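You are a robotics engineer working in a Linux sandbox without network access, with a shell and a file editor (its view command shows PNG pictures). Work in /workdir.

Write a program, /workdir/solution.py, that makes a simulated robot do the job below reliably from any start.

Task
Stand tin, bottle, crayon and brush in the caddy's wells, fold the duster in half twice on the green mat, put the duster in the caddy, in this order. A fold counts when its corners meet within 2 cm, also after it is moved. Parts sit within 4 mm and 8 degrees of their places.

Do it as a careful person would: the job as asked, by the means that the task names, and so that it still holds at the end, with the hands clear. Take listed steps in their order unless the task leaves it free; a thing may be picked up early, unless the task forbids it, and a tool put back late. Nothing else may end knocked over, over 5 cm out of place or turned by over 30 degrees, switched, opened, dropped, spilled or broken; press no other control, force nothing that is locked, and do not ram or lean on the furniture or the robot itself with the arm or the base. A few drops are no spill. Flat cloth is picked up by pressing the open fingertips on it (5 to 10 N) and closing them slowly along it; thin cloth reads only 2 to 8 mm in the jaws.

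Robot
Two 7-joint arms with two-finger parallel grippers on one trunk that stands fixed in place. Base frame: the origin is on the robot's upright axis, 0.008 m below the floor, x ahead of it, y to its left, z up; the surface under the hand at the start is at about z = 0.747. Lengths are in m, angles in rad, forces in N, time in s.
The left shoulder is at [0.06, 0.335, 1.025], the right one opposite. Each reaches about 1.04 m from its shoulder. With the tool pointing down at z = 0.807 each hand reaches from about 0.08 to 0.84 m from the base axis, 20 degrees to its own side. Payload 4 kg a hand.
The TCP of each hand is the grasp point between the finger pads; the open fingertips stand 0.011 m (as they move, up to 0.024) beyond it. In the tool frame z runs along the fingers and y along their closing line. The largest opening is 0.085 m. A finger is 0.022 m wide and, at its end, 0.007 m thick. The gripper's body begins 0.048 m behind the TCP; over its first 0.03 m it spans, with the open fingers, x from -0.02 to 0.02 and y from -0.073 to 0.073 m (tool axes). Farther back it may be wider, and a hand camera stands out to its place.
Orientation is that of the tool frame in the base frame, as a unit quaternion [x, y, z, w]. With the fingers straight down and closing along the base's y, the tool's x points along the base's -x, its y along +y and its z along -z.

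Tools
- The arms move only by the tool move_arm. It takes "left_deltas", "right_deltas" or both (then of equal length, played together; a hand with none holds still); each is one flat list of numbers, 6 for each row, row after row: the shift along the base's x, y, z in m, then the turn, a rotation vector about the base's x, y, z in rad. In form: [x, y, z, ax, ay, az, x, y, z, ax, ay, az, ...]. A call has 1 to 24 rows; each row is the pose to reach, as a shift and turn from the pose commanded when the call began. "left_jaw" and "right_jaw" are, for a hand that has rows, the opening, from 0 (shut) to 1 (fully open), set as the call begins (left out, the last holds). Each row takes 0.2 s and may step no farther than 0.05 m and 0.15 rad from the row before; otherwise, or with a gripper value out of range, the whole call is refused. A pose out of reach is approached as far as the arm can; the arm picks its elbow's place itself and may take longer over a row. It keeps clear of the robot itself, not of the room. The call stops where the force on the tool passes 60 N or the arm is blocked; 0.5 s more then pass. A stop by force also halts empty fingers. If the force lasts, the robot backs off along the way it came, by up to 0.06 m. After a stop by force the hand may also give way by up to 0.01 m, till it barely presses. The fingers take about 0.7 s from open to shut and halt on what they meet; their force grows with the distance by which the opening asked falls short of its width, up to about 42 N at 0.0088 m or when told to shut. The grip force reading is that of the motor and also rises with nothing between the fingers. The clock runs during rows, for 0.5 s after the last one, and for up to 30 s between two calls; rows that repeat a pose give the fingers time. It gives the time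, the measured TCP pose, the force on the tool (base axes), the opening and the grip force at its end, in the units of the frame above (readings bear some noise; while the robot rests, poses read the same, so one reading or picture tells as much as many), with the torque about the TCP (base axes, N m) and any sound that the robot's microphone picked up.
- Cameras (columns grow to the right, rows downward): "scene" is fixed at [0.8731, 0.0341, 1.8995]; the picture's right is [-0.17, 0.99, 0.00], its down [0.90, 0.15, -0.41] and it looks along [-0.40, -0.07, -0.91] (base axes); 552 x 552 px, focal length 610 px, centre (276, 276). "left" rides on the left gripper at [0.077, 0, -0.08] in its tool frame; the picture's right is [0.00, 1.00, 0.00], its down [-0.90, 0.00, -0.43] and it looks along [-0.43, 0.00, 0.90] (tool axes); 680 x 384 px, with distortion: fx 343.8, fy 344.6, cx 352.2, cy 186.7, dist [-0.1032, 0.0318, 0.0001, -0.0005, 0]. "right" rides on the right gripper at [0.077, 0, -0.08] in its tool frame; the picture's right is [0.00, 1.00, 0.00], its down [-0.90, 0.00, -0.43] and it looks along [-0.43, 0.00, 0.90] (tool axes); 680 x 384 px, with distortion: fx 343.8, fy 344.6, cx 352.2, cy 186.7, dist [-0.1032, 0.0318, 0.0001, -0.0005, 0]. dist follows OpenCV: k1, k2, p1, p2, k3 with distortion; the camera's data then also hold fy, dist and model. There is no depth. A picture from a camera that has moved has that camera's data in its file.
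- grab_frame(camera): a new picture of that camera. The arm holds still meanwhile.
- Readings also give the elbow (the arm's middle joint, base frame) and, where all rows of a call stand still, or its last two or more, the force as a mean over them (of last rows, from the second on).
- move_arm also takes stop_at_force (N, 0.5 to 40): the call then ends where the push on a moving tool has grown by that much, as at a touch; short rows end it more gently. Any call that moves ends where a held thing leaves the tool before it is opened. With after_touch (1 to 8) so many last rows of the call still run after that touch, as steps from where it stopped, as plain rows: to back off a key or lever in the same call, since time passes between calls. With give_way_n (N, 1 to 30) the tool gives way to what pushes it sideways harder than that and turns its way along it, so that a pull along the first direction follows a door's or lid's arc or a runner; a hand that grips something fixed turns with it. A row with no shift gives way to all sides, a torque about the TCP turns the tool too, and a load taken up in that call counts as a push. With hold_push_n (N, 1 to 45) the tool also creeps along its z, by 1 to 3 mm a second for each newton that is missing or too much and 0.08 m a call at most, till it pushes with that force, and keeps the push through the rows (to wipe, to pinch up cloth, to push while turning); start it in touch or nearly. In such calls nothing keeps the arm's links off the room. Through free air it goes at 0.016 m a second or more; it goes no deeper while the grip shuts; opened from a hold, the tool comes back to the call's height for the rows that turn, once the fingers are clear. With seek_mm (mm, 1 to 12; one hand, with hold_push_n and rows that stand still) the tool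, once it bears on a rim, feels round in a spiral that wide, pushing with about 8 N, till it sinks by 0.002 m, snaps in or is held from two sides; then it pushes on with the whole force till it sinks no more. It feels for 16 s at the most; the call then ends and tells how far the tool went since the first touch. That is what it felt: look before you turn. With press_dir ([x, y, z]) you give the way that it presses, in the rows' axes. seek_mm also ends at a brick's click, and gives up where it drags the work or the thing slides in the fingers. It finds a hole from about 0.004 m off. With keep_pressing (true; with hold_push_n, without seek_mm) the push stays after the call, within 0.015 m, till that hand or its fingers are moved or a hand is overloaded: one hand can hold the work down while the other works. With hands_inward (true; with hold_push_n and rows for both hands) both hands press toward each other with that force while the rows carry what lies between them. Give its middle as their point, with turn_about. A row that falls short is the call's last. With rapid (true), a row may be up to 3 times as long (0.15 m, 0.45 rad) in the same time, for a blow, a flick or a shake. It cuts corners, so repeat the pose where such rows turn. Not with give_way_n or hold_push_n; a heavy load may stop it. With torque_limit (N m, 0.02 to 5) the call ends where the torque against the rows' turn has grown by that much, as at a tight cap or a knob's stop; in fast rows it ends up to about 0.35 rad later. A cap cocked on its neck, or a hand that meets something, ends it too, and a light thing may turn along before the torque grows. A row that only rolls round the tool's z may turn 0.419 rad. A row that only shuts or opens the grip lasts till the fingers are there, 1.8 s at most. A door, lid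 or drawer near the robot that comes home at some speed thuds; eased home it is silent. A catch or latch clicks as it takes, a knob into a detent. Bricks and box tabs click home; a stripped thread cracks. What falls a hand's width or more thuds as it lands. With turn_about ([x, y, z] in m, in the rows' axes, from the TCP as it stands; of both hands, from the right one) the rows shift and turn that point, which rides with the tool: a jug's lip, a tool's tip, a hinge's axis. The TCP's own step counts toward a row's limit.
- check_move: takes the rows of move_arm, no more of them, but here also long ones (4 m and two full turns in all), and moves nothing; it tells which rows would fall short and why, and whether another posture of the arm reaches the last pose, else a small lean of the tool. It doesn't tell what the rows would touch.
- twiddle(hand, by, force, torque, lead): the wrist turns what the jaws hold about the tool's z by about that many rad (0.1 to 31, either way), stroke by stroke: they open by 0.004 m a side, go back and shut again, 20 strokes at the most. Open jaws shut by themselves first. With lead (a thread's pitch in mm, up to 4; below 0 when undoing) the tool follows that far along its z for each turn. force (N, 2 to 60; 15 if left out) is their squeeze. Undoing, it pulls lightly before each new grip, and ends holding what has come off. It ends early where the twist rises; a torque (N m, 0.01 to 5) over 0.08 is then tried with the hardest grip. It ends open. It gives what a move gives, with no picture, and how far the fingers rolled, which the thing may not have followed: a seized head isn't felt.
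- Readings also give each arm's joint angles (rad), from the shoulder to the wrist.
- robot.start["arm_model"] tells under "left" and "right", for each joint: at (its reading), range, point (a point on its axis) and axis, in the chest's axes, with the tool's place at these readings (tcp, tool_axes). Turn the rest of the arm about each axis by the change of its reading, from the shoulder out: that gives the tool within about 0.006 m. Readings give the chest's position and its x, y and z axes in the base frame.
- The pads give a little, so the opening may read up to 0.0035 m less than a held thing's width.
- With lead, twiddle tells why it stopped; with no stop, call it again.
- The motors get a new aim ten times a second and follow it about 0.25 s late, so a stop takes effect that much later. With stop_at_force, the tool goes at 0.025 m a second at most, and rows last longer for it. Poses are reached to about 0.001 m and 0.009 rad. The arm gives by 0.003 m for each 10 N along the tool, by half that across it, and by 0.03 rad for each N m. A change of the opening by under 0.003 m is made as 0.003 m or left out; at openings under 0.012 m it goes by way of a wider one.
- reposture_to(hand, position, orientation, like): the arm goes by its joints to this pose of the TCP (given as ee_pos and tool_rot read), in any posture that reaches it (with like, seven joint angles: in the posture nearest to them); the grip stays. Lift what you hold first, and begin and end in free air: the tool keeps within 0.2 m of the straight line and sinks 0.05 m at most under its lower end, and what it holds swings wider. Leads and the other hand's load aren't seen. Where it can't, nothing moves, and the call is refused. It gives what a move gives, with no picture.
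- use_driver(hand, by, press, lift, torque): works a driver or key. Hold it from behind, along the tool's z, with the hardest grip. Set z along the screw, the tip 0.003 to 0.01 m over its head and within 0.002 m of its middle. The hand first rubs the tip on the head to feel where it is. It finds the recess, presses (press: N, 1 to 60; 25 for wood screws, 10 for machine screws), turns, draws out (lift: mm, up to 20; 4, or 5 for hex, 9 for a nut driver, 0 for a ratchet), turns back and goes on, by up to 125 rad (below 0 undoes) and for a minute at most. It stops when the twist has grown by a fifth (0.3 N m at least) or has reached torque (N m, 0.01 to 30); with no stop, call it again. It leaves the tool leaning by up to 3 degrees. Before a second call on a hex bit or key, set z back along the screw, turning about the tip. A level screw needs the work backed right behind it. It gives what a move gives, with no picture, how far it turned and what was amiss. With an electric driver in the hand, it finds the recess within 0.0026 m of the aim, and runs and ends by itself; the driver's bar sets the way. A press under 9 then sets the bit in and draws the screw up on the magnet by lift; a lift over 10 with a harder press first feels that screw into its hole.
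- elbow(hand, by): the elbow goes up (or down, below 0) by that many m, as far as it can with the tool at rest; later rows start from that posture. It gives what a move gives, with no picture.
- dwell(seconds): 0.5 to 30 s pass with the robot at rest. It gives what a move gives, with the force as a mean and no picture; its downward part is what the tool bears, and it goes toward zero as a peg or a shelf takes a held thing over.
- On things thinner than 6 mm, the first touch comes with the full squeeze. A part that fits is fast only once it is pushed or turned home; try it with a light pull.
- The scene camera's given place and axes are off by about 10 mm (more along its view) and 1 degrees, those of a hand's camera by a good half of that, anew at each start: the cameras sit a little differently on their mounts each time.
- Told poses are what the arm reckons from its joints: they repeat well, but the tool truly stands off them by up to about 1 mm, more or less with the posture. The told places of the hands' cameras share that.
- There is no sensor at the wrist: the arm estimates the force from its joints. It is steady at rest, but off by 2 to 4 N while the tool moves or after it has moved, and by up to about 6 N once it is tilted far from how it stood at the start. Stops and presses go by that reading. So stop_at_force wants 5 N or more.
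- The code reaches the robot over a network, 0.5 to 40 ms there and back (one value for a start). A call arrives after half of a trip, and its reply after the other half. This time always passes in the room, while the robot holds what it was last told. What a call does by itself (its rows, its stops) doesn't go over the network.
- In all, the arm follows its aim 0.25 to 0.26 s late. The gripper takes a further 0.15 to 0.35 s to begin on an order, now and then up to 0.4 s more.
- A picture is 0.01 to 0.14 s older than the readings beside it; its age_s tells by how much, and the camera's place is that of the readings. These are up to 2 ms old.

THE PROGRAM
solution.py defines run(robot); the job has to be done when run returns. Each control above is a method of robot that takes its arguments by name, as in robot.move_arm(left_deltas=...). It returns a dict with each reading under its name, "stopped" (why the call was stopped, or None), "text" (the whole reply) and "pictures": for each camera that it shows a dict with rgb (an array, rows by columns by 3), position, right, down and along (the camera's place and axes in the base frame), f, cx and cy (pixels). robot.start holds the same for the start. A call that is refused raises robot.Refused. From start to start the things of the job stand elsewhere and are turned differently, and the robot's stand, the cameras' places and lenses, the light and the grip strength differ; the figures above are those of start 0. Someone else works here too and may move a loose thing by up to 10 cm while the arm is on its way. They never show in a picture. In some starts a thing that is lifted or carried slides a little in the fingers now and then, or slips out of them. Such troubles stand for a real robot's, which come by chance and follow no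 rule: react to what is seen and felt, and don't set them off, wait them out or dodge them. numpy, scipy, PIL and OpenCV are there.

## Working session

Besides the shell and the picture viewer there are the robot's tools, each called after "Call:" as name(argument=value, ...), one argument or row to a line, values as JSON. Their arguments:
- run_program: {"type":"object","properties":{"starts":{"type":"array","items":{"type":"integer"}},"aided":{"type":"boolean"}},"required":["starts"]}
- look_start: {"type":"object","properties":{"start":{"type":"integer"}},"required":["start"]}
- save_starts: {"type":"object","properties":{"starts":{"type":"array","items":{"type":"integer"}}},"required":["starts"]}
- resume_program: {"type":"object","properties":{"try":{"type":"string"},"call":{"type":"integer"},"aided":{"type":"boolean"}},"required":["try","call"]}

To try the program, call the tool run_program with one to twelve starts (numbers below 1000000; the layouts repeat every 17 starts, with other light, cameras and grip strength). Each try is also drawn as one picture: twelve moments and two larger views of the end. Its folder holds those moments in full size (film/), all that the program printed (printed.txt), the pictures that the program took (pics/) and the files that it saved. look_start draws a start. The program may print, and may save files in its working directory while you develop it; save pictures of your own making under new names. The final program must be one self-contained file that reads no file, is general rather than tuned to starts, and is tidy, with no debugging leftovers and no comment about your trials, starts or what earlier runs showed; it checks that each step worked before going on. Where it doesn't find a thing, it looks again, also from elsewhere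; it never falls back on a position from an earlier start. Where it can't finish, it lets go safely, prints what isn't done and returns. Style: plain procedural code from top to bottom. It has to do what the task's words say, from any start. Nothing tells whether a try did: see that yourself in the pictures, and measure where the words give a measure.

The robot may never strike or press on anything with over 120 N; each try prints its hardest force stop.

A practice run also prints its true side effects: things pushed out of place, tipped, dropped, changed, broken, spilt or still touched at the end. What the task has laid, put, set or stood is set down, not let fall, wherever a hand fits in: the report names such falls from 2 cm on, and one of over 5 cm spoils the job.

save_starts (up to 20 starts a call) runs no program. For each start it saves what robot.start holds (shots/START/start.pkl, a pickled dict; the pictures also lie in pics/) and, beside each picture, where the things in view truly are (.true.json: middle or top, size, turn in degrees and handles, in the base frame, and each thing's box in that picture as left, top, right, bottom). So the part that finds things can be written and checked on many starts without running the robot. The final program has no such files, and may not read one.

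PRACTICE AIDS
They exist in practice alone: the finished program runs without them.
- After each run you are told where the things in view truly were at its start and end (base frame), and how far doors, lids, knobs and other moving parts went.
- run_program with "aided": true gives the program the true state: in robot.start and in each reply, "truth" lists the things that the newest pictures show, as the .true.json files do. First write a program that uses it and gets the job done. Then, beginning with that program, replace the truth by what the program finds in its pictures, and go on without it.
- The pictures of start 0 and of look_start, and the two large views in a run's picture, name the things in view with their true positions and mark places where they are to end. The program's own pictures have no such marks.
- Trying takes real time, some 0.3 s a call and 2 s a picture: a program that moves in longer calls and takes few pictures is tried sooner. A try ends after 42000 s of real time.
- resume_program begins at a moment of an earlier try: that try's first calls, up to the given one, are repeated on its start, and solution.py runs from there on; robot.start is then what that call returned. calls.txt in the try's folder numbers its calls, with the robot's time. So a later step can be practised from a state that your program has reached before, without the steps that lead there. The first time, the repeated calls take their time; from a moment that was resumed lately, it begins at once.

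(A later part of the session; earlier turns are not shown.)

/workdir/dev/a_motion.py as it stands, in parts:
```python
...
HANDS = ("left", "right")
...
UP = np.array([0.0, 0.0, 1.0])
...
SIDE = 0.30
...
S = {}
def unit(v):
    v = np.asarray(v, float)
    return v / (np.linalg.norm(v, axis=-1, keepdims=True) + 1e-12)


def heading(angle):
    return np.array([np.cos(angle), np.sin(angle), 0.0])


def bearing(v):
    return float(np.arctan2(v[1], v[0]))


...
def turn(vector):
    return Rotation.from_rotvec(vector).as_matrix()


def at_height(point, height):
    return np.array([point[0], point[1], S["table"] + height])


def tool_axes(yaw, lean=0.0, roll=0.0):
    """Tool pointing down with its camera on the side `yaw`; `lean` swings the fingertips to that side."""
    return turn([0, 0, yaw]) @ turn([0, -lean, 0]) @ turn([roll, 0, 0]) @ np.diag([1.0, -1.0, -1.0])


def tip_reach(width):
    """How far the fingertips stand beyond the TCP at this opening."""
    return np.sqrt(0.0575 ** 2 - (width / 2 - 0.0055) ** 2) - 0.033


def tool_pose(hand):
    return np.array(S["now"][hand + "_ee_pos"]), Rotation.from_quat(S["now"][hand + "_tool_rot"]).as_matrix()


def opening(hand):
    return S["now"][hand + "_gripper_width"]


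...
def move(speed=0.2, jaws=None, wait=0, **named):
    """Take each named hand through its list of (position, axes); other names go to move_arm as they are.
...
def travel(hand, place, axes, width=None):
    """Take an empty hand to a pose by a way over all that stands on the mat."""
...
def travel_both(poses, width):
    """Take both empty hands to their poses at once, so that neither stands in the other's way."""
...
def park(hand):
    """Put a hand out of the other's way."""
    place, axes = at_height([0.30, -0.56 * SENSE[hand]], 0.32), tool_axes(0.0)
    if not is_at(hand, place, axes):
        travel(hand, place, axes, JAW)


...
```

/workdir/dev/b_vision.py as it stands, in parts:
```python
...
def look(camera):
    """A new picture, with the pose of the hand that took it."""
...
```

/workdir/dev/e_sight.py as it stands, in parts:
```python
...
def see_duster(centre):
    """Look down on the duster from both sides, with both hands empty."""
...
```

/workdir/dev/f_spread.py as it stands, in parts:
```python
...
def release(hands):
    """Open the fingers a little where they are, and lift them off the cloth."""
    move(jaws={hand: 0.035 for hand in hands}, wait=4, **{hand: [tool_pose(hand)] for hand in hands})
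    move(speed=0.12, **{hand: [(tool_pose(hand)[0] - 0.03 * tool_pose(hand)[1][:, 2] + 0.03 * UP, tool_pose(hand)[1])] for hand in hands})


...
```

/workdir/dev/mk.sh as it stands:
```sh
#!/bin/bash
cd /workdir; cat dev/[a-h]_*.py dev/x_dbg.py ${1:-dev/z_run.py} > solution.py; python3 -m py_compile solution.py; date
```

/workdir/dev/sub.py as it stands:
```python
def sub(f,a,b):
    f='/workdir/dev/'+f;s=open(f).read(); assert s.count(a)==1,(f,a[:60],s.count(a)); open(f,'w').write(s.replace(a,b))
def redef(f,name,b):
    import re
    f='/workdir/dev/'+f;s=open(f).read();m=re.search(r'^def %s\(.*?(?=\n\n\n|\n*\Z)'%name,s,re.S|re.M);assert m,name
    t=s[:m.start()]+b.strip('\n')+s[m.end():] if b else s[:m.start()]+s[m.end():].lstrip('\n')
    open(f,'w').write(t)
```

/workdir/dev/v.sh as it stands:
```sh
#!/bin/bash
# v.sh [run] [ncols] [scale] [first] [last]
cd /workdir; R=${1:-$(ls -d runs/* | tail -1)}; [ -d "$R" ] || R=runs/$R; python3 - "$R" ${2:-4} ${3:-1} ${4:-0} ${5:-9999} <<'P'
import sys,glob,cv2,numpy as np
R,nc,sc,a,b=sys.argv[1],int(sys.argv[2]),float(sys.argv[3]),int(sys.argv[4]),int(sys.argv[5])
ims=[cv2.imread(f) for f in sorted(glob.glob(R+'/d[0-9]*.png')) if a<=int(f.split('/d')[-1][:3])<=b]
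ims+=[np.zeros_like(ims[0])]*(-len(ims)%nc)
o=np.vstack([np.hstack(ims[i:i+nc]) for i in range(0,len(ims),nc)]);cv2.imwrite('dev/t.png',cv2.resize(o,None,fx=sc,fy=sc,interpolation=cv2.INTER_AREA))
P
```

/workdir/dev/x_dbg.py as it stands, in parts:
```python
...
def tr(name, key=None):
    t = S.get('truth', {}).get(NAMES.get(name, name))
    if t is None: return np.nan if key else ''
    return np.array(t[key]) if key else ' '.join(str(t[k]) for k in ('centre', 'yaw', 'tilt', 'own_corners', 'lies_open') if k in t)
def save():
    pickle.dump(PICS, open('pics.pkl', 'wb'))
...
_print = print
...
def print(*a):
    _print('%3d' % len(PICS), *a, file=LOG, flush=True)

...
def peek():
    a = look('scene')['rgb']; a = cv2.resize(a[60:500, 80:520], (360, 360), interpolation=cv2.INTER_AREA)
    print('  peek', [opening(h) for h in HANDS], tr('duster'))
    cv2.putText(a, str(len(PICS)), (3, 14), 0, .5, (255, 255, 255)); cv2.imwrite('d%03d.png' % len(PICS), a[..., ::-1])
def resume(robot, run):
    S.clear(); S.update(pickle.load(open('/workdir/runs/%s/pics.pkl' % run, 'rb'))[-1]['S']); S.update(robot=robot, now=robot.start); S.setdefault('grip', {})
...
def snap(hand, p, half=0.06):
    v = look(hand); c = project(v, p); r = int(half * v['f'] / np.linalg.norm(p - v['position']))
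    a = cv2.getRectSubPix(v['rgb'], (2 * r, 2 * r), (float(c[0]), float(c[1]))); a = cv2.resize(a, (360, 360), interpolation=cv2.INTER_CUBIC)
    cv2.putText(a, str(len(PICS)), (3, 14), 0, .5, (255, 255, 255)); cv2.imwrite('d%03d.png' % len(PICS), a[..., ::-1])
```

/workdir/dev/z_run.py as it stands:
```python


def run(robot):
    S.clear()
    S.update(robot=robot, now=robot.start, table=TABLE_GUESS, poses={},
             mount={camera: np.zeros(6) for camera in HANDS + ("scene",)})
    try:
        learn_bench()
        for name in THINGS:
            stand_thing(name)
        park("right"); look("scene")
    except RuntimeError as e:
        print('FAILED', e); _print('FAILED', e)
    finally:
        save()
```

```bash
cd /workdir; cat > dev/l.sh <<'P'
#!/bin/bash
cd /workdir; R=${1:-$(ls -d runs/* | tail -1)}; [ -d "$R" ] || R=runs/$R; sed 's/ gf.*q \[[^]]*\]//' $R/log.txt | cut -c1-${2:-190}
P
chmod +x dev/l.sh; dev/l.sh; dev/v.sh "" 4 0.85 3 14
```

```text
  2       corner [0.362 0.011] r 0.10 [109.2   0.6   4.4   7.2] [0.29 0.05] d 27
  2       corner [ 0.63  -0.029] r 0.75 [89.9  0.2  2.3  1.9] [0.28 0.28] d 1
  2   duster area 0.0862 [0.495, 0.147, 0.75] [[0.631, -0.028, 0.748], [0.374, 0.035, 0.748], [0.347, 0.31, 0.75], [0.606, 0.254, 0.748]] 0.88
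  3   duster area 0.0152 [0.495, 0.147, 0.75] [[0.631, -0.028, 0.748], [0.374, 0.035, 0.748], [0.347, 0.31, 0.75], [0.606, 0.254, 0.748]] 0.88
  3    pressed 312.6 left [0.6462, 0.1909, 0.7728] F [-0.9, -0.1, 6.6] w 0.0227 
  3    pinched left [0.645 0.191 0.748] 0.0
  4 pinched 0.0
  5 up 0.0
  6 released 0.0347
  7   duster area 0.0190 [0.5, 0.147, 0.749] [[0.636, -0.029, 0.748], [0.374, 0.035, 0.748], [0.352, 0.313, 0.75], [0.612, 0.253, 0.748]] 0.9
  7    pressed 331.0 left [0.6433, 0.1012, 0.7718] F [0.2, -0.1, 4.0] w 0.03 
  7    pinched left [0.643 0.101 0.748] 0.0
  8 pinched 0.0
  9 up 0.0
 10 released 0.0347
 10   !short [0.657 0.099 0.882] 347.3 left [0.6571, 0.0989, 0.8375] F [1.2, -1.9, 2.1] w 0.0347 ['left hand out of reach, approached as far as the arm can: row 1 (row 1: joint 4 at its end 
 11       corner [ 0.641 -0.03 ] r 0.73 [89.   0.2  1.7  2. ] [0.12 0.12] d 1
 11   duster area 0.0137 [0.504, 0.146, 0.749] [[0.641, -0.029, 0.748], [0.374, 0.035, 0.748], [0.358, 0.313, 0.75], [0.615, 0.252, 0.748]] 0.91
 11    pressed 352.8 left [0.6285, 0.007, 0.7703] F [0.5, -0.4, 4.8] w 0.0451 
 11    pinched left [0.628 0.007 0.748] 0.002
 12 pinched 0.002
 13 up 0.002
 13   !short [0.639 0.006 0.84 ] 362.6 left [0.6318, 0.0068, 0.8006] F [-0.9, 1.0, 0.8] w 0.0347 ['left hand out of reach, approached as far as the arm can: row 2 (row 2: joint 4 at its end 
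 14 released 0.0347
 14   !short [0.632 0.007 0.882] 364.0 left [0.6297, 0.0072, 0.837] F [1.0, 0.8, -0.8] w 0.0347 ['left hand out of reach, approached as far as the arm can: row 2 (row 2: joint 4 at its end (
 14   !short [ 0.596 -0.128  0.882] 364.0 right [0.5953, -0.1285, 0.8775] F [0.3, 3.2, 1.3] w 0.0848 ['left hand out of reach, approached as far as the arm can: row 2 (row 2: joint 4 at its 
 16       corner [ 0.652 -0.023] r 0.23 [92.6  0.9  2.   6.5] [0.04 0.09] d 4
 16       corner [0.366 0.304] r 0.10 [69.2  0.7  2.4  7.1] [0.3  0.04] d 2
 16   duster area 0.0901 [0.512, 0.138, 0.749] [[0.653, -0.026, 0.75], [0.383, 0.024, 0.748], [0.365, 0.305, 0.75], [0.624, 0.241, 0.748]] 0.91
```

View /workdir/dev/t.png

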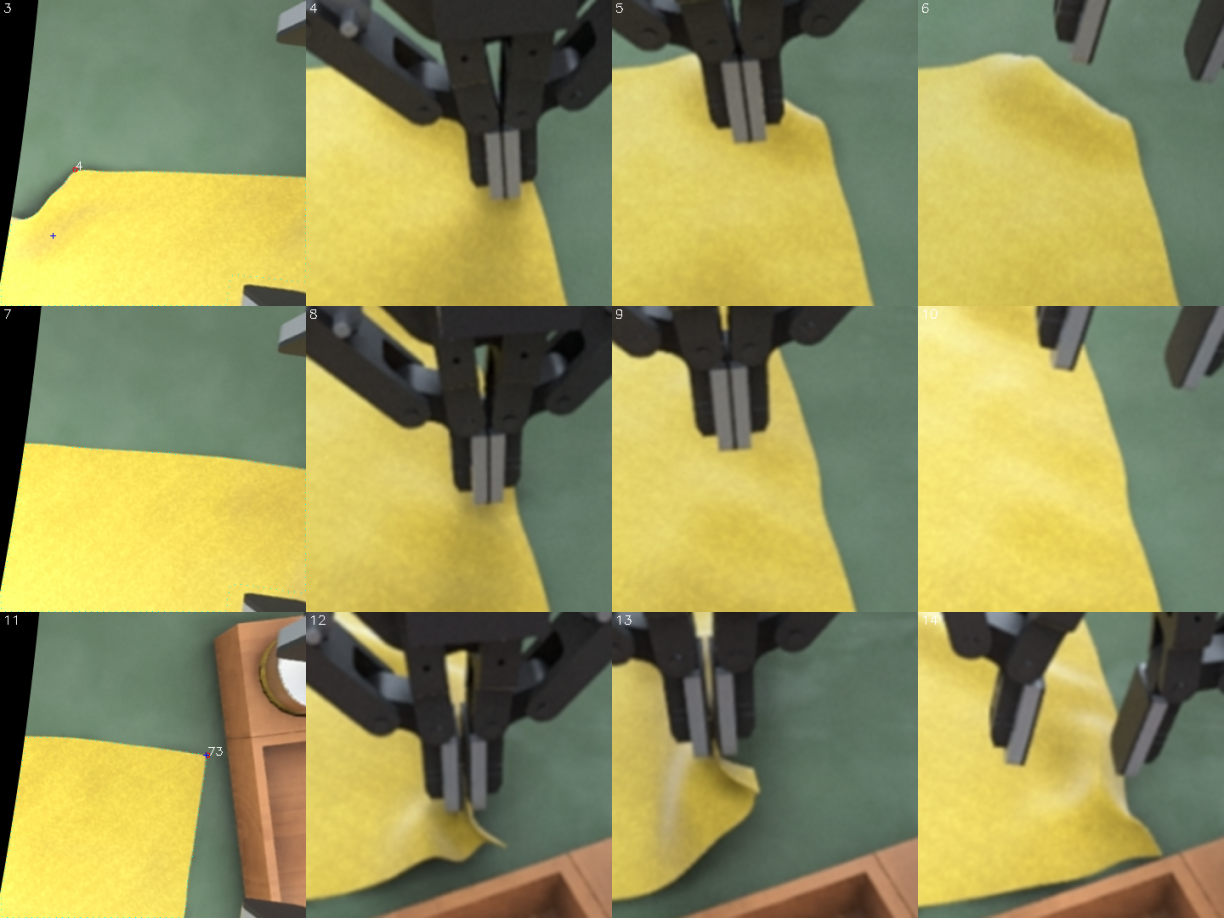

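```bash
cd /workdir; awk '$1>159' runs/019_start10/calls.txt | grep grab | head -6; cat > dev/y1.py <<'P'


def tip_pose(point, axes):
    return point - tip_reach(0) * axes[:, 2], axes
def pinch_all(grips, width):
    def at(h): return {hand: [(at_height(spot, h + 0.011 * abs(axes[2, 0])) - tip_reach(width) * axes[:, 2], axes)] for hand, (spot, axes) in grips.items()}
    still = lambda: {hand: [tool_pose(hand)] for hand in grips}
    move(speed=0.15, jaws={hand: width for hand in grips}, **at(0.03)); move(speed=0.05, **at(0.006))
    move(wait=4, hold_push_n=7, press_dir=[0, 0, -1], **still())
    move(wait=6, hold_push_n=7, press_dir=[0, 0, -1], jaws={hand: 0 for hand in grips}, **still())
    move(speed=0.05, wait=1, **{hand: [(tool_pose(hand)[0] + 0.012 * UP, tool_pose(hand)[1])] for hand in grips})
    print('pinched', [opening(h) for h in grips], tr('duster'))
def arc(grips, ends, o, top):
    for part, z, a in ((0.2, 0.6 * top, 0.1), (0.5, top, 0.3), (0.8, 0.6 * top, 0.5), (1, 0.014, 0.6)):
        move(speed=0.1, **{hand: [tip_pose(at_height(spot + part * (ends[hand] - spot), z), turn(a * np.cross(o, UP)) @ axes)] for hand, (spot, axes) in grips.items()})
        if part >= 0.5: snap('left', tool_pose('left')[0] - 0.03 * UP, 0.11); print(part, tr('duster'))
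def run(robot):
    resume(robot, '013_start10')
    try:
        W = S["work"]; u = heading(W[2]); v = heading(W[2] + np.pi / 2)
        look('left'); FR, NR, NL, FL = tr('duster', 'own_corners'); NR = FR + NL - FL
        along = unit(FL - FR); o = np.cross(along, UP)
        grips = {"left": (FL - 0.03 * along - 0.018 * o, tool_axes(bearing(along))), "right": (FR + 0.03 * along - 0.018 * o, tool_axes(bearing(-along), -0.1))}
        ends = {"left": NL - 0.03 * along + 0.03 * o, "right": NR + 0.03 * along + 0.03 * o}
        travel_both({h: tip_pose(at_height(g[0], 0.11), g[1]) for h, g in grips.items()}, 0.045)
        pinch_all(grips, 0.045)
        arc(grips, ends, o, 0.095)
        release(HANDS)
        s = see_duster((NL + NR) / 2 + 0.08 * o)
        FR, _, NL, FL = tr('duster', 'own_corners')
        line = s["line"]; F = line[line @ along < (line @ along).min() + 0.015].mean(0)
        grips = {"left": (F + 0.02 * along, tool_axes(bearing(o)))}
        ends = {"left": F + (SIDE - 0.025) * along}
        park('right')
        travel('left', *tip_pose(at_height(F, 0.11), grips['left'][1]), 0.05)
        pinch_all(grips, 0.05)
        arc(grips, ends, -along, 0.095)
        release(['left'])
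        s = see_duster((NL + NR) / 2 + 0.08 * o + 0.08 * along)
    except RuntimeError as e:
        print('FAILED', e); _print('FAILED', e)
    finally:
        save()
P
dev/mk.sh dev/y1.py
```

```text
161 297.8 s grab_frame
162 297.8 s grab_frame
168 307.4 s grab_frame
175 319.1 s grab_frame
176 319.1 s grab_frame
182 328.9 s grab_frame
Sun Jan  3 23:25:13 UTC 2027
```

Call:
resume_program(
  try="019_start10",
  call=176,
  aided=true,
)

```text
start 10: the program ran to its end; ended at 385 s after 43 calls; force stops 0; side effects: none; picture: runs/021_start10/film.png
truly, at the start (base frame, m): caddy middle [0.585, -0.165, 0.76], turned -83.0 degrees; wax tin middle [0.332, 0.008, 0.762], turned -15.0 degrees; oil bottle middle [0.459, 0.056, 0.787], turned -118.0 degrees; filler crayon middle [0.383, -0.185, 0.78], turned -121.0 degrees; buffing brush middle [0.551, 0.037, 0.764], turned -135.0 degrees; duster middle [0.505, 0.291, 0.766], its own corners [[0.625, 0.296, 0.749], [0.527, 0.296, 0.748], [0.404, 0.207, 0.748], [0.499, 0.366, 0.748]], 24% lying open; green mat top [0.661, 0.054, 0.747], turned 92.0 degrees; caddy top [0.552, -0.169, 0.752], turned 97.0 degrees; scrap tray middle [0.427, 0.535, 0.758], turned -88.0 degrees; short divider middle [0.617, -0.463, 0.763], turned -88.0 degrees; drawer pull middle [0.419, -0.501, 0.768], turned -88.0 degrees; short divider middle [0.619, -0.505, 0.763], turned -88.0 degrees; long divider middle [0.495, -0.523, 0.763], turned -88.0 degrees
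truly, at the end (base frame, m): caddy middle [0.585, -0.165, 0.76], turned -83.0 degrees; wax tin middle [0.689, -0.072, 0.774], turned -37.0 degrees; oil bottle middle [0.696, -0.134, 0.799], turned -110.0 degrees; filler crayon middle [0.702, -0.184, 0.792], turned -83.0 degrees; buffing brush middle [0.71, -0.241, 0.776], turned 6.0 degrees; duster middle [0.457, 0.245, 0.754], its own corners [[0.404, 0.327, 0.751], [0.401, 0.29, 0.77], [0.383, 0.316, 0.75], [0.48, 0.313, 0.75]], 25% lying open; green mat top [0.661, 0.054, 0.747], turned 92.0 degrees; caddy top [0.552, -0.169, 0.752], turned 97.0 degrees; scrap tray middle [0.427, 0.535, 0.758], turned -88.0 degrees; cherry insert middle [0.448, 0.679, 0.785], turned -88.0 degrees; cherry insert middle [0.398, 0.677, 0.785], turned -88.0 degrees; cherry insert middle [0.498, 0.681, 0.785], turned -88.0 degrees; cherry insert middle [0.348, 0.675, 0.785], turned -88.0 degrees; shelf unit middle [0.586, 0.677, 0.795], turned -88.0 degrees
```

```bash
cd /workdir; dev/l.sh; dev/v.sh "" 4 0.9 2
```

```text
  1 pinched [0.0017, 0.0017] [0.509, 0.164, 0.749] [[0.648, 0.008, 0.748], [0.378, 0.045, 0.748], [0.376, 0.324, 0.75], [0.672, 0.308, 0.748]] 0.9
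  2 0.5 [0.486, 0.17, 0.776] [[0.512, 0.016, 0.845], [0.393, 0.046, 0.748], [0.386, 0.329, 0.75], [0.546, 0.302, 0.836]] 0.53
  3 0.8 [0.455, 0.172, 0.762] [[0.436, 0.018, 0.807], [0.393, 0.046, 0.748], [0.386, 0.329, 0.75], [0.473, 0.305, 0.799]] 0.45
  3   !short [0.39  0.293 0.781] 337.6 left [0.4402, 0.2904, 0.8232] F [2.1, -0.6, 0.2] w 0.0017 ['left hand out of reach, approached as far as the arm can: row 1 (row 1: joint 4 at its end 
  3   !short [0.371 0.05  0.781] 337.6 right [0.4093, 0.0473, 0.814] F [1.8, 0.2, 1.6] w 0.0017 ['left hand out of reach, approached as far as the arm can: row 1 (row 1: joint 4 at its end (
  4 1 [0.454, 0.172, 0.761] [[0.424, 0.019, 0.797], [0.393, 0.046, 0.748], [0.386, 0.329, 0.75], [0.471, 0.305, 0.797]] 0.46
  4   !reposture 348.0 left [0.3008, 0.5606, 1.1073] F [2.7, -0.2, 0.8] w 0.0347 
  6       corner [0.511 0.013] r 0.43 [92.   0.3  2.8  4.2] [0.31 0.12] d 100
  6       corner [0.536 0.319] r 0.35 [97.8  0.3  1.3  3.9] [0.09 0.31] d 56
  6       corner [0.389 0.326] r 0.12 [75.5  0.8  1.1  7.7] [0.29 0.04] d 4
  6   duster area 0.0456 [0.454, 0.173, 0.751] [[0.415, 0.025, 0.771], [0.392, 0.047, 0.748], [0.387, 0.329, 0.75], [0.48, 0.317, 0.75]] 0.47
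  6 pinched [0.0036] [0.454, 0.173, 0.751] [[0.415, 0.025, 0.771], [0.392, 0.047, 0.748], [0.387, 0.329, 0.75], [0.48, 0.317, 0.75]] 0.47
  7 0.5 [0.454, 0.194, 0.775] [[0.404, 0.16, 0.861], [0.407, 0.16, 0.823], [0.384, 0.313, 0.75], [0.476, 0.301, 0.75]] 0.3
  8 0.8 [0.457, 0.22, 0.766] [[0.412, 0.24, 0.825], [0.411, 0.226, 0.788], [0.384, 0.313, 0.75], [0.476, 0.301, 0.75]] 0.27
  9 1 [0.458, 0.243, 0.756] [[0.419, 0.298, 0.79], [0.409, 0.271, 0.762], [0.384, 0.315, 0.75], [0.48, 0.31, 0.751]] 0.24
 11       corner [0.371 0.169] r 0.13 [76.8  0.4  2.5  8.2] [0.16 0.07] d 126
 11       corner [0.528 0.169] r 0.31 [95.8  0.3  2.8  5.1] [0.15 0.16] d 152
 11   duster area 0.0233 [0.457, 0.245, 0.754] [[0.404, 0.327, 0.751], [0.401, 0.29, 0.77], [0.383, 0.316, 0.75], [0.48, 0.313, 0.75]] 0.25
```

View /workdir/dev/t.png

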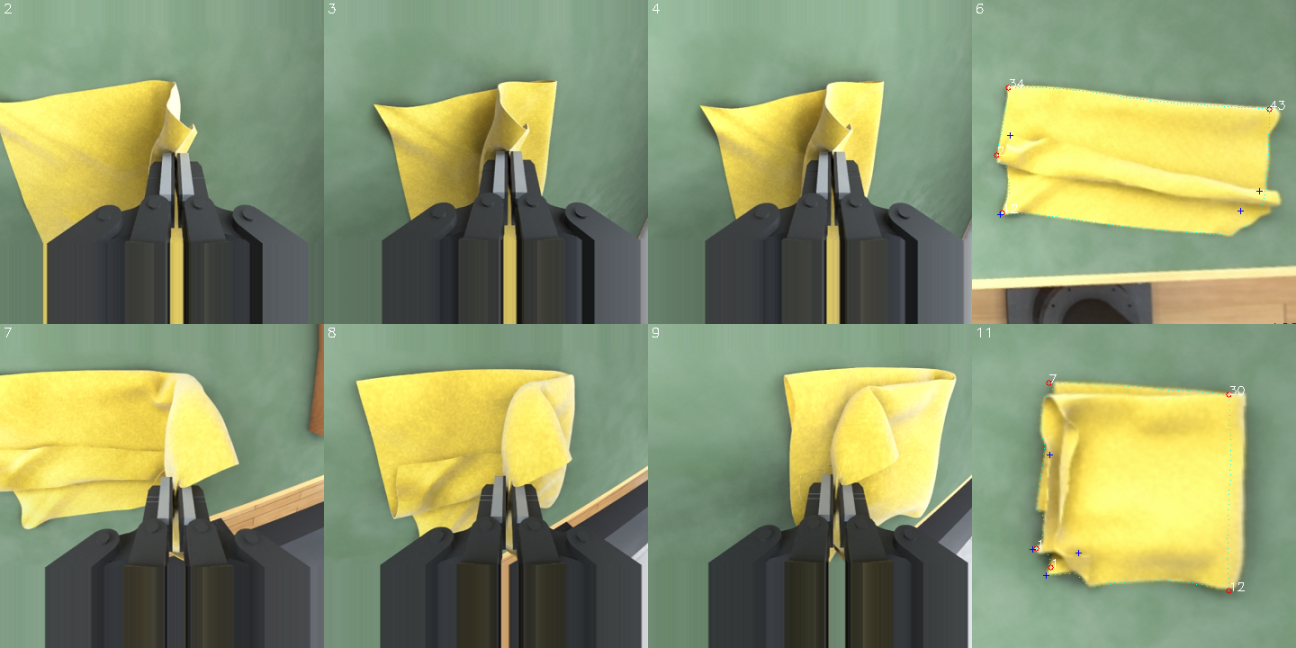

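```bash
cd /workdir; python3 - <<'P'
exec(open('dev/sub.py').read())
redef('y1.py','arc','''
def arc(grips, ends, o, top, low):
    def show(tag):
        for h in grips: snap(h, tool_pose(h)[0] - 0.02 * UP + 0.02 * tool_pose(h)[1][:, 0], 0.08)
        print(tag, tr('duster'))
    move(speed=0.1, **{hand: [tip_pose(at_height(spot + part * (ends[hand] - spot), z), axes) for part, z in ((0.2, 0.6 * top), (0.5, top), (0.8, 0.6 * top), (1, low[hand] + 0.002))] for hand, (spot, axes) in grips.items()})
    show('down')
    move(jaws={hand: 0.05 for hand in grips}, wait=4, **{hand: [tool_pose(hand)] for hand in grips})
    show('open')
    for d in (0.0, 0.035, 0.08):
        move(speed=0.05, **{hand: [(at_height(ends[hand] - d * o, low[hand]) - tip_reach(0.05) * axes[:, 2], axes)] for hand, (spot, axes) in grips.items()})
        if d: show('swept')
''')
sub('y1.py','arc(grips, ends, o, 0.095)\n        release(HANDS)','arc(grips, ends, o, 0.095, {"left": 0.006, "right": 0.011})')
sub('y1.py',"arc(grips, ends, -along, 0.095)\n        release(['left'])",'arc(grips, ends, -along, 0.095, {"left": 0.012})')
s=open('dev/y1.py').read().replace('0.03 * along','0.022 * along').replace('+ 0.03 * o','+ 0.05 * o').replace('SIDE - 0.025','SIDE - 0.05');open('dev/y1.py','w').write(s)
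P
dev/mk.sh dev/y1.py
```

```text
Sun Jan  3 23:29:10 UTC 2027Traceback (most recent call last):
  File "<stdin>", line 15, in <module>
  File "<string>", line 2, in sub
AssertionError: ('/workdir/dev/y1.py', 'arc(grips, ends, o, 0.095)\n        release(HANDS)', 0)
```

Call:
resume_program(
  try="019_start10",
  call=176,
  aided=true,
)

```text
start 10: the program crashed; ended at 319 s after 0 calls; force stops 0; side effects: none; picture: runs/022_start10/film.png
truly, at the start (base frame, m): caddy middle [0.585, -0.165, 0.76], turned -83.0 degrees; wax tin middle [0.332, 0.008, 0.762], turned -15.0 degrees; oil bottle middle [0.459, 0.056, 0.787], turned -118.0 degrees; filler crayon middle [0.383, -0.185, 0.78], turned -121.0 degrees; buffing brush middle [0.551, 0.037, 0.764], turned -135.0 degrees; duster middle [0.505, 0.291, 0.766], its own corners [[0.625, 0.296, 0.749], [0.527, 0.296, 0.748], [0.404, 0.207, 0.748], [0.499, 0.366, 0.748]], 24% lying open; green mat top [0.661, 0.054, 0.747], turned 92.0 degrees; caddy top [0.552, -0.169, 0.752], turned 97.0 degrees; scrap tray middle [0.427, 0.535, 0.758], turned -88.0 degrees; short divider middle [0.617, -0.463, 0.763], turned -88.0 degrees; drawer pull middle [0.419, -0.501, 0.768], turned -88.0 degrees; short divider middle [0.619, -0.505, 0.763], turned -88.0 degrees; long divider middle [0.495, -0.523, 0.763], turned -88.0 degrees
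truly, at the end (base frame, m): caddy middle [0.585, -0.165, 0.76], turned -83.0 degrees; wax tin middle [0.689, -0.072, 0.774], turned -37.0 degrees; oil bottle middle [0.696, -0.134, 0.799], turned -110.0 degrees; filler crayon middle [0.702, -0.184, 0.792], turned -83.0 degrees; buffing brush middle [0.71, -0.241, 0.776], turned 6.0 degrees; duster middle [0.509, 0.164, 0.749], its own corners [[0.648, 0.008, 0.748], [0.378, 0.045, 0.748], [0.376, 0.324, 0.75], [0.672, 0.308, 0.748]], 90% lying open; green mat top [0.661, 0.054, 0.747], turned 92.0 degrees; caddy top [0.552, -0.169, 0.752], turned 97.0 degrees; scrap tray middle [0.427, 0.535, 0.758], turned -88.0 degrees
Traceback (most recent call last):
KeyError: 'run'
```

```bash
cd /workdir; dev/l.sh; dev/v.sh "" 5 0.85 2
```

```text
Traceback (most recent call last):
  File "<stdin>", line 4, in <module>
IndexError: list index out of range
```

View /workdir/dev/t.png

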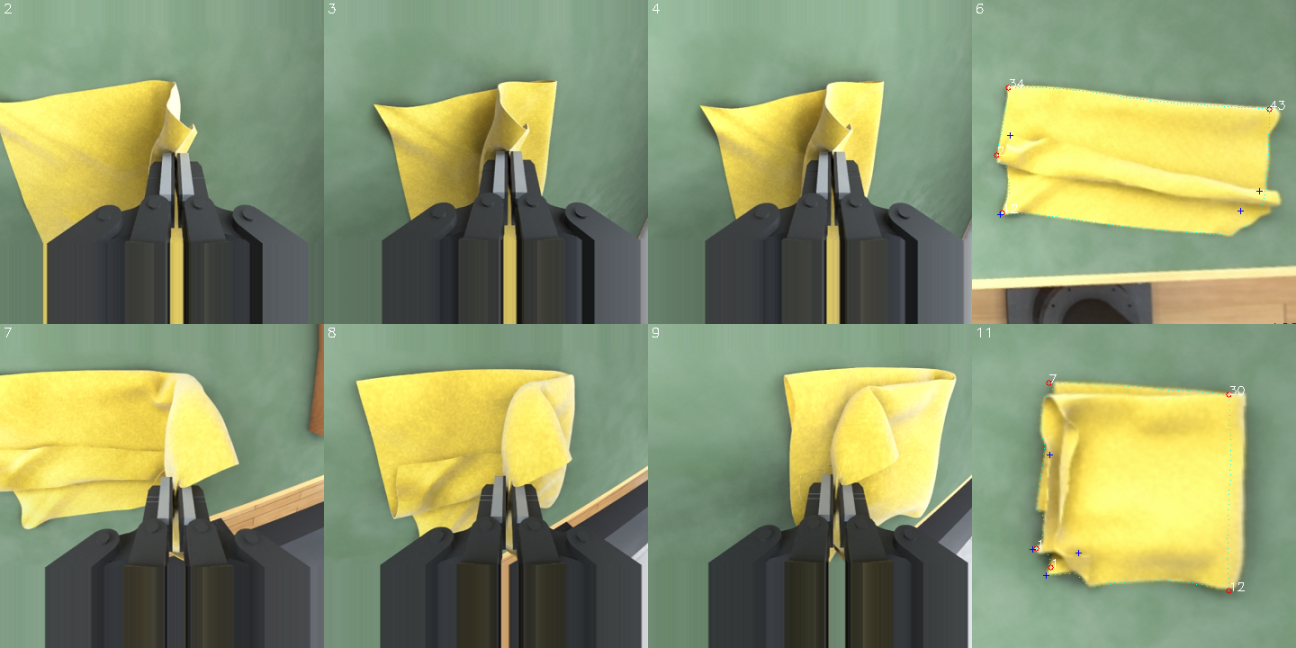

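```bash
cd /workdir; cat >> dev/y1.py <<'P'


def run(robot):
    resume(robot, '013_start10')
    try:
        W = S["work"]; u = heading(W[2]); v = heading(W[2] + np.pi / 2)
        look('left'); FR, NR, NL, FL = tr('duster', 'own_corners'); NR = FR + NL - FL
        along = unit(FL - FR); o = np.cross(along, UP)
        grips = {"left": (FL - 0.022 * along - 0.018 * o, tool_axes(bearing(along))), "right": (FR + 0.022 * along - 0.018 * o, tool_axes(bearing(-along), -0.1))}
        ends = {"left": NL - 0.026 * along + 0.055 * o, "right": NR + 0.022 * along + 0.055 * o}
        travel_both({h: tip_pose(at_height(g[0], 0.11), g[1]) for h, g in grips.items()}, 0.045)
        pinch_all(grips, 0.045)
        arc(grips, ends, o, 0.095, {"left": 0.006, "right": 0.011})
        s = see_duster((NL + NR) / 2 + 0.08 * o)
        line = s["line"]; F = line[line @ along < (line @ along).min() + 0.015].mean(0)
        grips = {"left": (F + 0.02 * along, tool_axes(bearing(o)))}
        ends = {"left": F + (SIDE - 0.055) * along}
        park('right')
        travel('left', *tip_pose(at_height(F, 0.11), grips['left'][1]), 0.05)
        pinch_all(grips, 0.05)
        arc(grips, ends, -along, 0.095, {"left": 0.012})
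        s = see_duster((NL + NR) / 2 + 0.08 * o + 0.08 * along)
    except RuntimeError as e:
        print('FAILED', e); _print('FAILED', e)
    finally:
        save()
P
dev/mk.sh dev/y1.py; grep -c '^def ' dev/y1.py
```

```text
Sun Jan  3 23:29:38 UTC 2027
4
```

Call:
resume_program(
  try="019_start10",
  call=176,
  aided=true,
)

```text
start 10: the program ran to its end; ended at 375 s after 44 calls; force stops 0; side effects: none; picture: runs/023_start10/film.png
truly, at the start (base frame, m): caddy middle [0.585, -0.165, 0.76], turned -83.0 degrees; wax tin middle [0.332, 0.008, 0.762], turned -15.0 degrees; oil bottle middle [0.459, 0.056, 0.787], turned -118.0 degrees; filler crayon middle [0.383, -0.185, 0.78], turned -121.0 degrees; buffing brush middle [0.551, 0.037, 0.764], turned -135.0 degrees; duster middle [0.505, 0.291, 0.766], its own corners [[0.625, 0.296, 0.749], [0.527, 0.296, 0.748], [0.404, 0.207, 0.748], [0.499, 0.366, 0.748]], 24% lying open; green mat top [0.661, 0.054, 0.747], turned 92.0 degrees; caddy top [0.552, -0.169, 0.752], turned 97.0 degrees; scrap tray middle [0.427, 0.535, 0.758], turned -88.0 degrees; short divider middle [0.617, -0.463, 0.763], turned -88.0 degrees; drawer pull middle [0.419, -0.501, 0.768], turned -88.0 degrees; short divider middle [0.619, -0.505, 0.763], turned -88.0 degrees; long divider middle [0.495, -0.523, 0.763], turned -88.0 degrees
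truly, at the end (base frame, m): caddy middle [0.585, -0.165, 0.76], turned -83.0 degrees; wax tin middle [0.689, -0.072, 0.774], turned -37.0 degrees; oil bottle middle [0.696, -0.134, 0.799], turned -110.0 degrees; filler crayon middle [0.702, -0.184, 0.792], turned -83.0 degrees; buffing brush middle [0.71, -0.241, 0.776], turned 6.0 degrees; duster middle [0.439, 0.233, 0.753], its own corners [[0.401, 0.305, 0.769], [0.401, 0.277, 0.772], [0.374, 0.319, 0.749], [0.333, 0.291, 0.759]], 29% lying open; green mat top [0.661, 0.054, 0.747], turned 92.0 degrees; caddy top [0.552, -0.169, 0.752], turned 97.0 degrees; scrap tray middle [0.427, 0.535, 0.758], turned -88.0 degrees; cherry insert middle [0.448, 0.679, 0.785], turned -88.0 degrees; cherry insert middle [0.398, 0.677, 0.785], turned -88.0 degrees; cherry insert middle [0.498, 0.681, 0.785], turned -88.0 degrees; cherry insert middle [0.348, 0.675, 0.785], turned -88.0 degrees; shelf unit middle [0.586, 0.677, 0.795], turned -88.0 degrees
```

```bash
cd /workdir; dev/l.sh; dev/v.sh "" 5 0.85 2
```

```text
  1 pinched [0.0017, 0.002] [0.509, 0.164, 0.749] [[0.648, 0.008, 0.748], [0.378, 0.045, 0.748], [0.376, 0.324, 0.75], [0.672, 0.308, 0.748]] 0.9
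  3 down [0.445, 0.17, 0.752] [[0.409, 0.037, 0.773], [0.39, 0.048, 0.748], [0.379, 0.33, 0.75], [0.45, 0.285, 0.751]] 0.45
  5 open [0.444, 0.171, 0.752] [[0.401, 0.035, 0.779], [0.389, 0.049, 0.748], [0.377, 0.33, 0.75], [0.451, 0.305, 0.753]] 0.45
  7 swept [0.438, 0.173, 0.752] [[0.377, 0.031, 0.768], [0.389, 0.05, 0.748], [0.367, 0.329, 0.75], [0.425, 0.308, 0.75]] 0.44
  9 swept [0.433, 0.173, 0.751] [[0.37, 0.029, 0.751], [0.388, 0.051, 0.748], [0.367, 0.33, 0.75], [0.385, 0.311, 0.754]] 0.45
 11       corner [0.374 0.02 ] r 0.13 [106.7   1.1   3.4   5.7] [0.15 0.03] d 10
 11       corner [0.512 0.019] r 0.45 [91.2  0.4  2.9  3.9] [0.31 0.15] d 128
 11       corner [0.496 0.331] r 0.40 [96.2  0.3  2.2  3.6] [0.13 0.1 ] d 129
 11       corner [0.33  0.295] r 0.22 [103.8   0.4   1.8   3.5] [0.21 0.04] d 15
 11   duster area 0.0475 [0.432, 0.172, 0.75] [[0.37, 0.029, 0.751], [0.388, 0.051, 0.748], [0.367, 0.33, 0.75], [0.329, 0.3, 0.763]] 0.48
 11 pinched [0.0036] [0.432, 0.172, 0.75] [[0.37, 0.029, 0.751], [0.388, 0.051, 0.748], [0.367, 0.33, 0.75], [0.329, 0.3, 0.763]] 0.48
 12 down [0.438, 0.23, 0.755] [[0.395, 0.256, 0.776], [0.4, 0.253, 0.752], [0.374, 0.319, 0.749], [0.334, 0.29, 0.763]] 0.28
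 13 open [0.439, 0.233, 0.753] [[0.399, 0.3, 0.769], [0.4, 0.275, 0.771], [0.374, 0.319, 0.749], [0.333, 0.291, 0.759]] 0.29
 14 swept [0.439, 0.233, 0.753] [[0.401, 0.304, 0.769], [0.4, 0.275, 0.771], [0.374, 0.319, 0.749], [0.333, 0.291, 0.759]] 0.29
 15 swept [0.439, 0.233, 0.753] [[0.401, 0.305, 0.769], [0.401, 0.277, 0.772], [0.374, 0.319, 0.749], [0.333, 0.291, 0.759]] 0.29
 17       corner [0.355 0.166] r 0.08 [110.    0.5   3.1   9.2] [0.17 0.13] d 123
 17       corner [0.515 0.154] r 0.33 [98.4  0.3  2.   3.9] [0.14 0.16] d 169
 17       corner [0.333 0.285] r 0.29 [100.6   0.7   0.7   3. ] [0.13 0.05] d 12
 17   duster area 0.0271 [0.439, 0.233, 0.753] [[0.401, 0.305, 0.769], [0.401, 0.277, 0.772], [0.374, 0.319, 0.749], [0.333, 0.291, 0.759]] 0.29
```

View /workdir/dev/t.png

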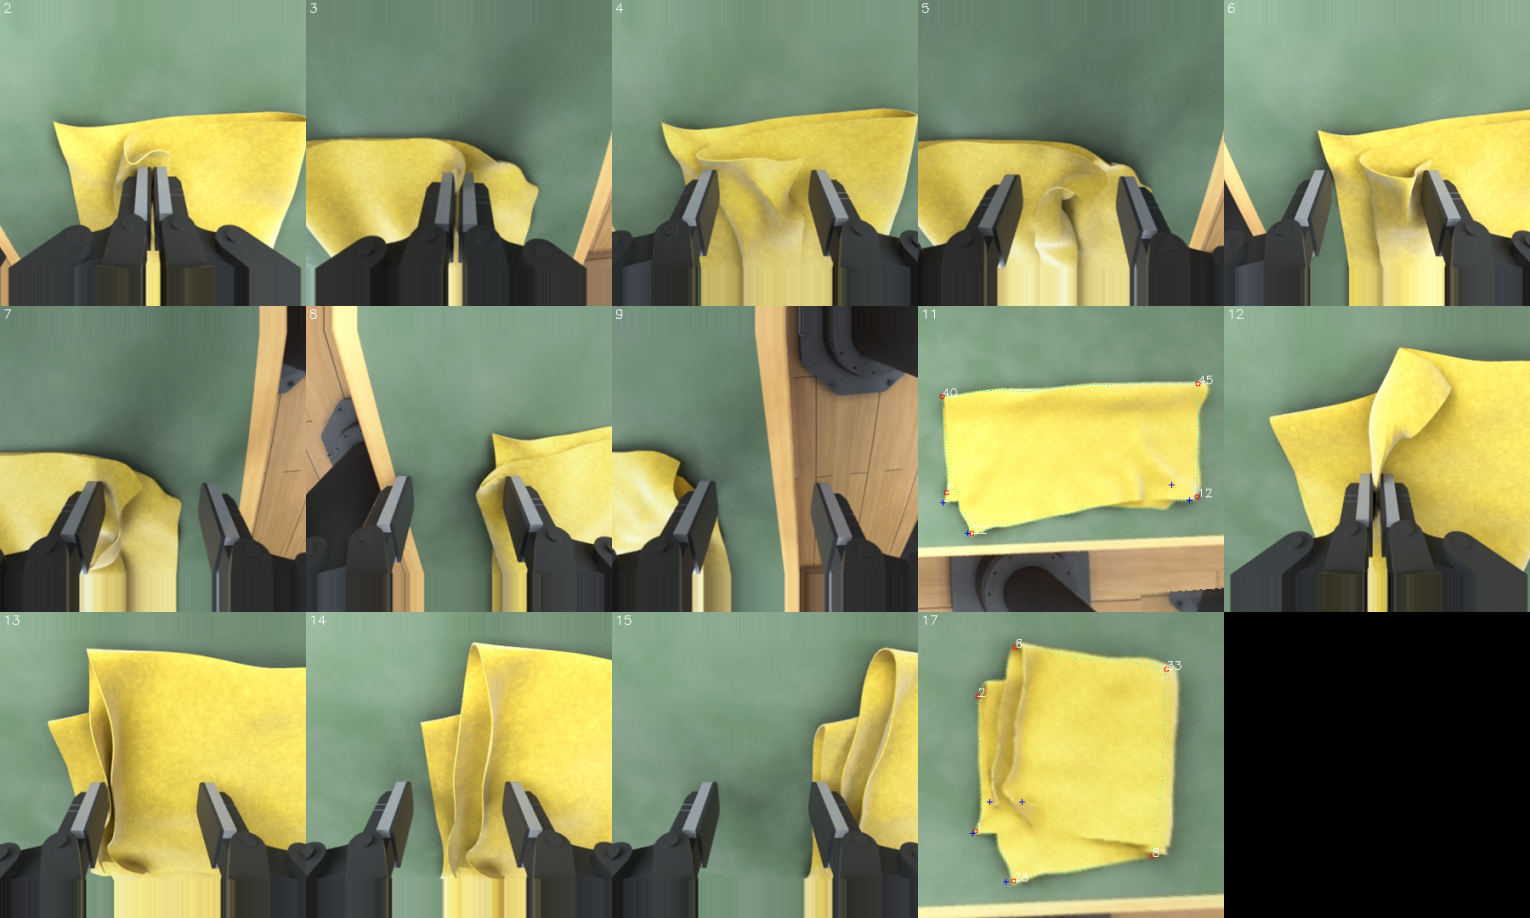

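```bash
cd /workdir; python3 - <<'P'
s=open('dev/y1.py').read()
s=s[:s.index('def arc')]+'''
def drape(grips, ends, d, L, roll):
    run = L + 0.08
    def at(pts): return {hand: [tip_pose(at_height(ends[hand] - (run - g) * d, z), turn(a * np.cross(-d, UP)) @ axes) for g, z, a in pts] for hand, (spot, axes) in grips.items()}
    move(speed=0.1, **{hand: [tip_pose(at_height(spot, L + 0.025), axes)] for hand, (spot, axes) in grips.items()})
    move(speed=0.1, wait=3, **at([(0, L + 0.025, 0)])); peek()
    move(speed=0.1, **at([(0.02, L + 0.005, 0), (0.08, L - 0.02, 0), (0.08 + 0.5 * L, 0.52 * L, 0.5 * roll), (run - 0.02, 0.028, 0.9 * roll), (run, 0.014, roll)])); peek()
    release(list(grips))
def run(robot):
    resume(robot, '013_start10')
    try:
        W = S["work"]; u = heading(W[2]); v = heading(W[2] + np.pi / 2)
        look('left'); FR, NR, NL, FL = tr('duster', 'own_corners'); NR = FR + NL - FL
        along = unit(FL - FR); o = np.cross(along, UP)
        grips = {"left": ((FL + NL) / 2 - 0.035 * along, tool_axes(bearing(along))), "right": ((FR + NR) / 2 + 0.035 * along, tool_axes(bearing(-along)))}
        travel_both({h: tip_pose(at_height(g[0], 0.11), g[1]) for h, g in grips.items()}, 0.045)
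        pinch_all(grips, 0.045)
        drape(grips, {h: g[0] - 0.05 * o for h, g in grips.items()}, -o, 0.132, 0.5)
        s = see_duster((NL + NR) / 2 + 0.17 * o)
        line = s["line"]; F = line.mean(0)
        grips = {"left": (F, tool_axes(bearing(o)))}
        park('right')
        travel('left', *tip_pose(at_height(F, 0.11), grips['left'][1]), 0.05)
        pinch_all(grips, 0.05)
        drape(grips, {'left': F - 0.08 * along}, -along, 0.13, 0.5)
        s = see_duster(F)
    except RuntimeError as e:
        print('FAILED', e); _print('FAILED', e)
    finally:
        save()
'''
open('dev/y1.py','w').write(s)
P
dev/mk.sh dev/y1.py
```

```text
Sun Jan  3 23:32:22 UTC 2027
```

Call:
resume_program(
  try="019_start10",
  call=176,
  aided=true,
)

```text
start 10: the program ran to its end; ended at 399 s after 39 calls; force stops 0; side effects: none; picture: runs/024_start10/film.png
truly, at the start (base frame, m): caddy middle [0.585, -0.165, 0.76], turned -83.0 degrees; wax tin middle [0.332, 0.008, 0.762], turned -15.0 degrees; oil bottle middle [0.459, 0.056, 0.787], turned -118.0 degrees; filler crayon middle [0.383, -0.185, 0.78], turned -121.0 degrees; buffing brush middle [0.551, 0.037, 0.764], turned -135.0 degrees; duster middle [0.505, 0.291, 0.766], its own corners [[0.625, 0.296, 0.749], [0.527, 0.296, 0.748], [0.404, 0.207, 0.748], [0.499, 0.366, 0.748]], 24% lying open; green mat top [0.661, 0.054, 0.747], turned 92.0 degrees; caddy top [0.552, -0.169, 0.752], turned 97.0 degrees; scrap tray middle [0.427, 0.535, 0.758], turned -88.0 degrees; short divider middle [0.617, -0.463, 0.763], turned -88.0 degrees; drawer pull middle [0.419, -0.501, 0.768], turned -88.0 degrees; short divider middle [0.619, -0.505, 0.763], turned -88.0 degrees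; long divider middle [0.495, -0.523, 0.763], turned -88.0 degrees
truly, at the end (base frame, m): caddy middle [0.585, -0.165, 0.76], turned -83.0 degrees; wax tin middle [0.689, -0.072, 0.774], turned -37.0 degrees; oil bottle middle [0.696, -0.134, 0.799], turned -110.0 degrees; filler crayon middle [0.702, -0.184, 0.792], turned -83.0 degrees; buffing brush middle [0.71, -0.241, 0.776], turned 6.0 degrees; duster middle [0.519, 0.145, 0.753], its own corners [[0.584, 0.218, 0.748], [0.559, 0.202, 0.749], [0.577, 0.239, 0.764], [0.573, 0.22, 0.755]], 25% lying open; green mat top [0.661, 0.054, 0.747], turned 92.0 degrees; caddy top [0.552, -0.169, 0.752], turned 97.0 degrees; scrap tray middle [0.427, 0.535, 0.758], turned -88.0 degrees
```

```bash
cd /workdir; dev/l.sh; dev/v.sh "" 3 1 2
```

```text
  1 pinched [0.002, 0.0017] [0.509, 0.164, 0.749] [[0.648, 0.008, 0.748], [0.378, 0.045, 0.748], [0.376, 0.324, 0.75], [0.672, 0.308, 0.748]] 0.9
  2   peek [0.002, 0.0017] [0.673, 0.147, 0.836] [[0.675, -0.019, 0.788], [0.656, 0.018, 0.783], [0.676, 0.307, 0.765], [0.676, 0.29, 0.764]] 0.1
  3   peek [0.002, 0.0017] [0.528, 0.161, 0.752] [[0.568, -0.006, 0.758], [0.567, 0.03, 0.755], [0.605, 0.317, 0.755], [0.61, 0.303, 0.748]] 0.48
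  3   !reposture 355.1 left [0.3002, 0.5604, 1.1074] F [2.7, -0.9, -0.5] w 0.0347 
  5       corner [0.441 0.021] r 0.08 [108.1   0.8   2.3   9.9] [0.13 0.04] d 128
  5       corner [ 0.564 -0.005] r 0.09 [112.7   1.3   3.6   4.4] [0.03 0.13] d 11
  5       corner [0.606 0.315] r 0.31 [96.5  0.9  1.   4.3] [0.15 0.04] d 7
  5       corner [0.461 0.317] r 0.38 [96.8  0.5  3.   3.3] [0.27 0.16] d 146
  5   duster area 0.0475 [0.528, 0.161, 0.751] [[0.569, -0.006, 0.758], [0.568, 0.03, 0.755], [0.606, 0.317, 0.755], [0.61, 0.303, 0.748]] 0.49
  5 pinched [0.0031] [0.528, 0.161, 0.751] [[0.569, -0.006, 0.758], [0.568, 0.03, 0.755], [0.606, 0.317, 0.755], [0.61, 0.303, 0.748]] 0.49
  6   peek [0.0031, 0.0851] [0.533, 0.291, 0.836] [[0.579, 0.255, 0.751], [0.574, 0.264, 0.759], [0.586, 0.311, 0.748], [0.582, 0.301, 0.765]] 0.08
  7   peek [0.0031, 0.0851] [0.519, 0.146, 0.755] [[0.584, 0.218, 0.748], [0.559, 0.202, 0.749], [0.577, 0.238, 0.766], [0.573, 0.219, 0.756]] 0.24
  9       corner [0.601 0.075] r 0.34 [93.2  1.   3.6  3.8] [0.03 0.14] d 134
  9       corner [0.575 0.235] r 0.25 [98.1  0.6  3.6  5.3] [0.16 0.06] d 16
  9       corner [0.433 0.207] r 0.12 [104.3   0.3   0.9   8.2] [0.07 0.15] d 126
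  9   duster area 0.0236 [0.519, 0.145, 0.753] [[0.584, 0.218, 0.748], [0.559, 0.202, 0.749], [0.577, 0.239, 0.764], [0.573, 0.22, 0.755]] 0.25
```

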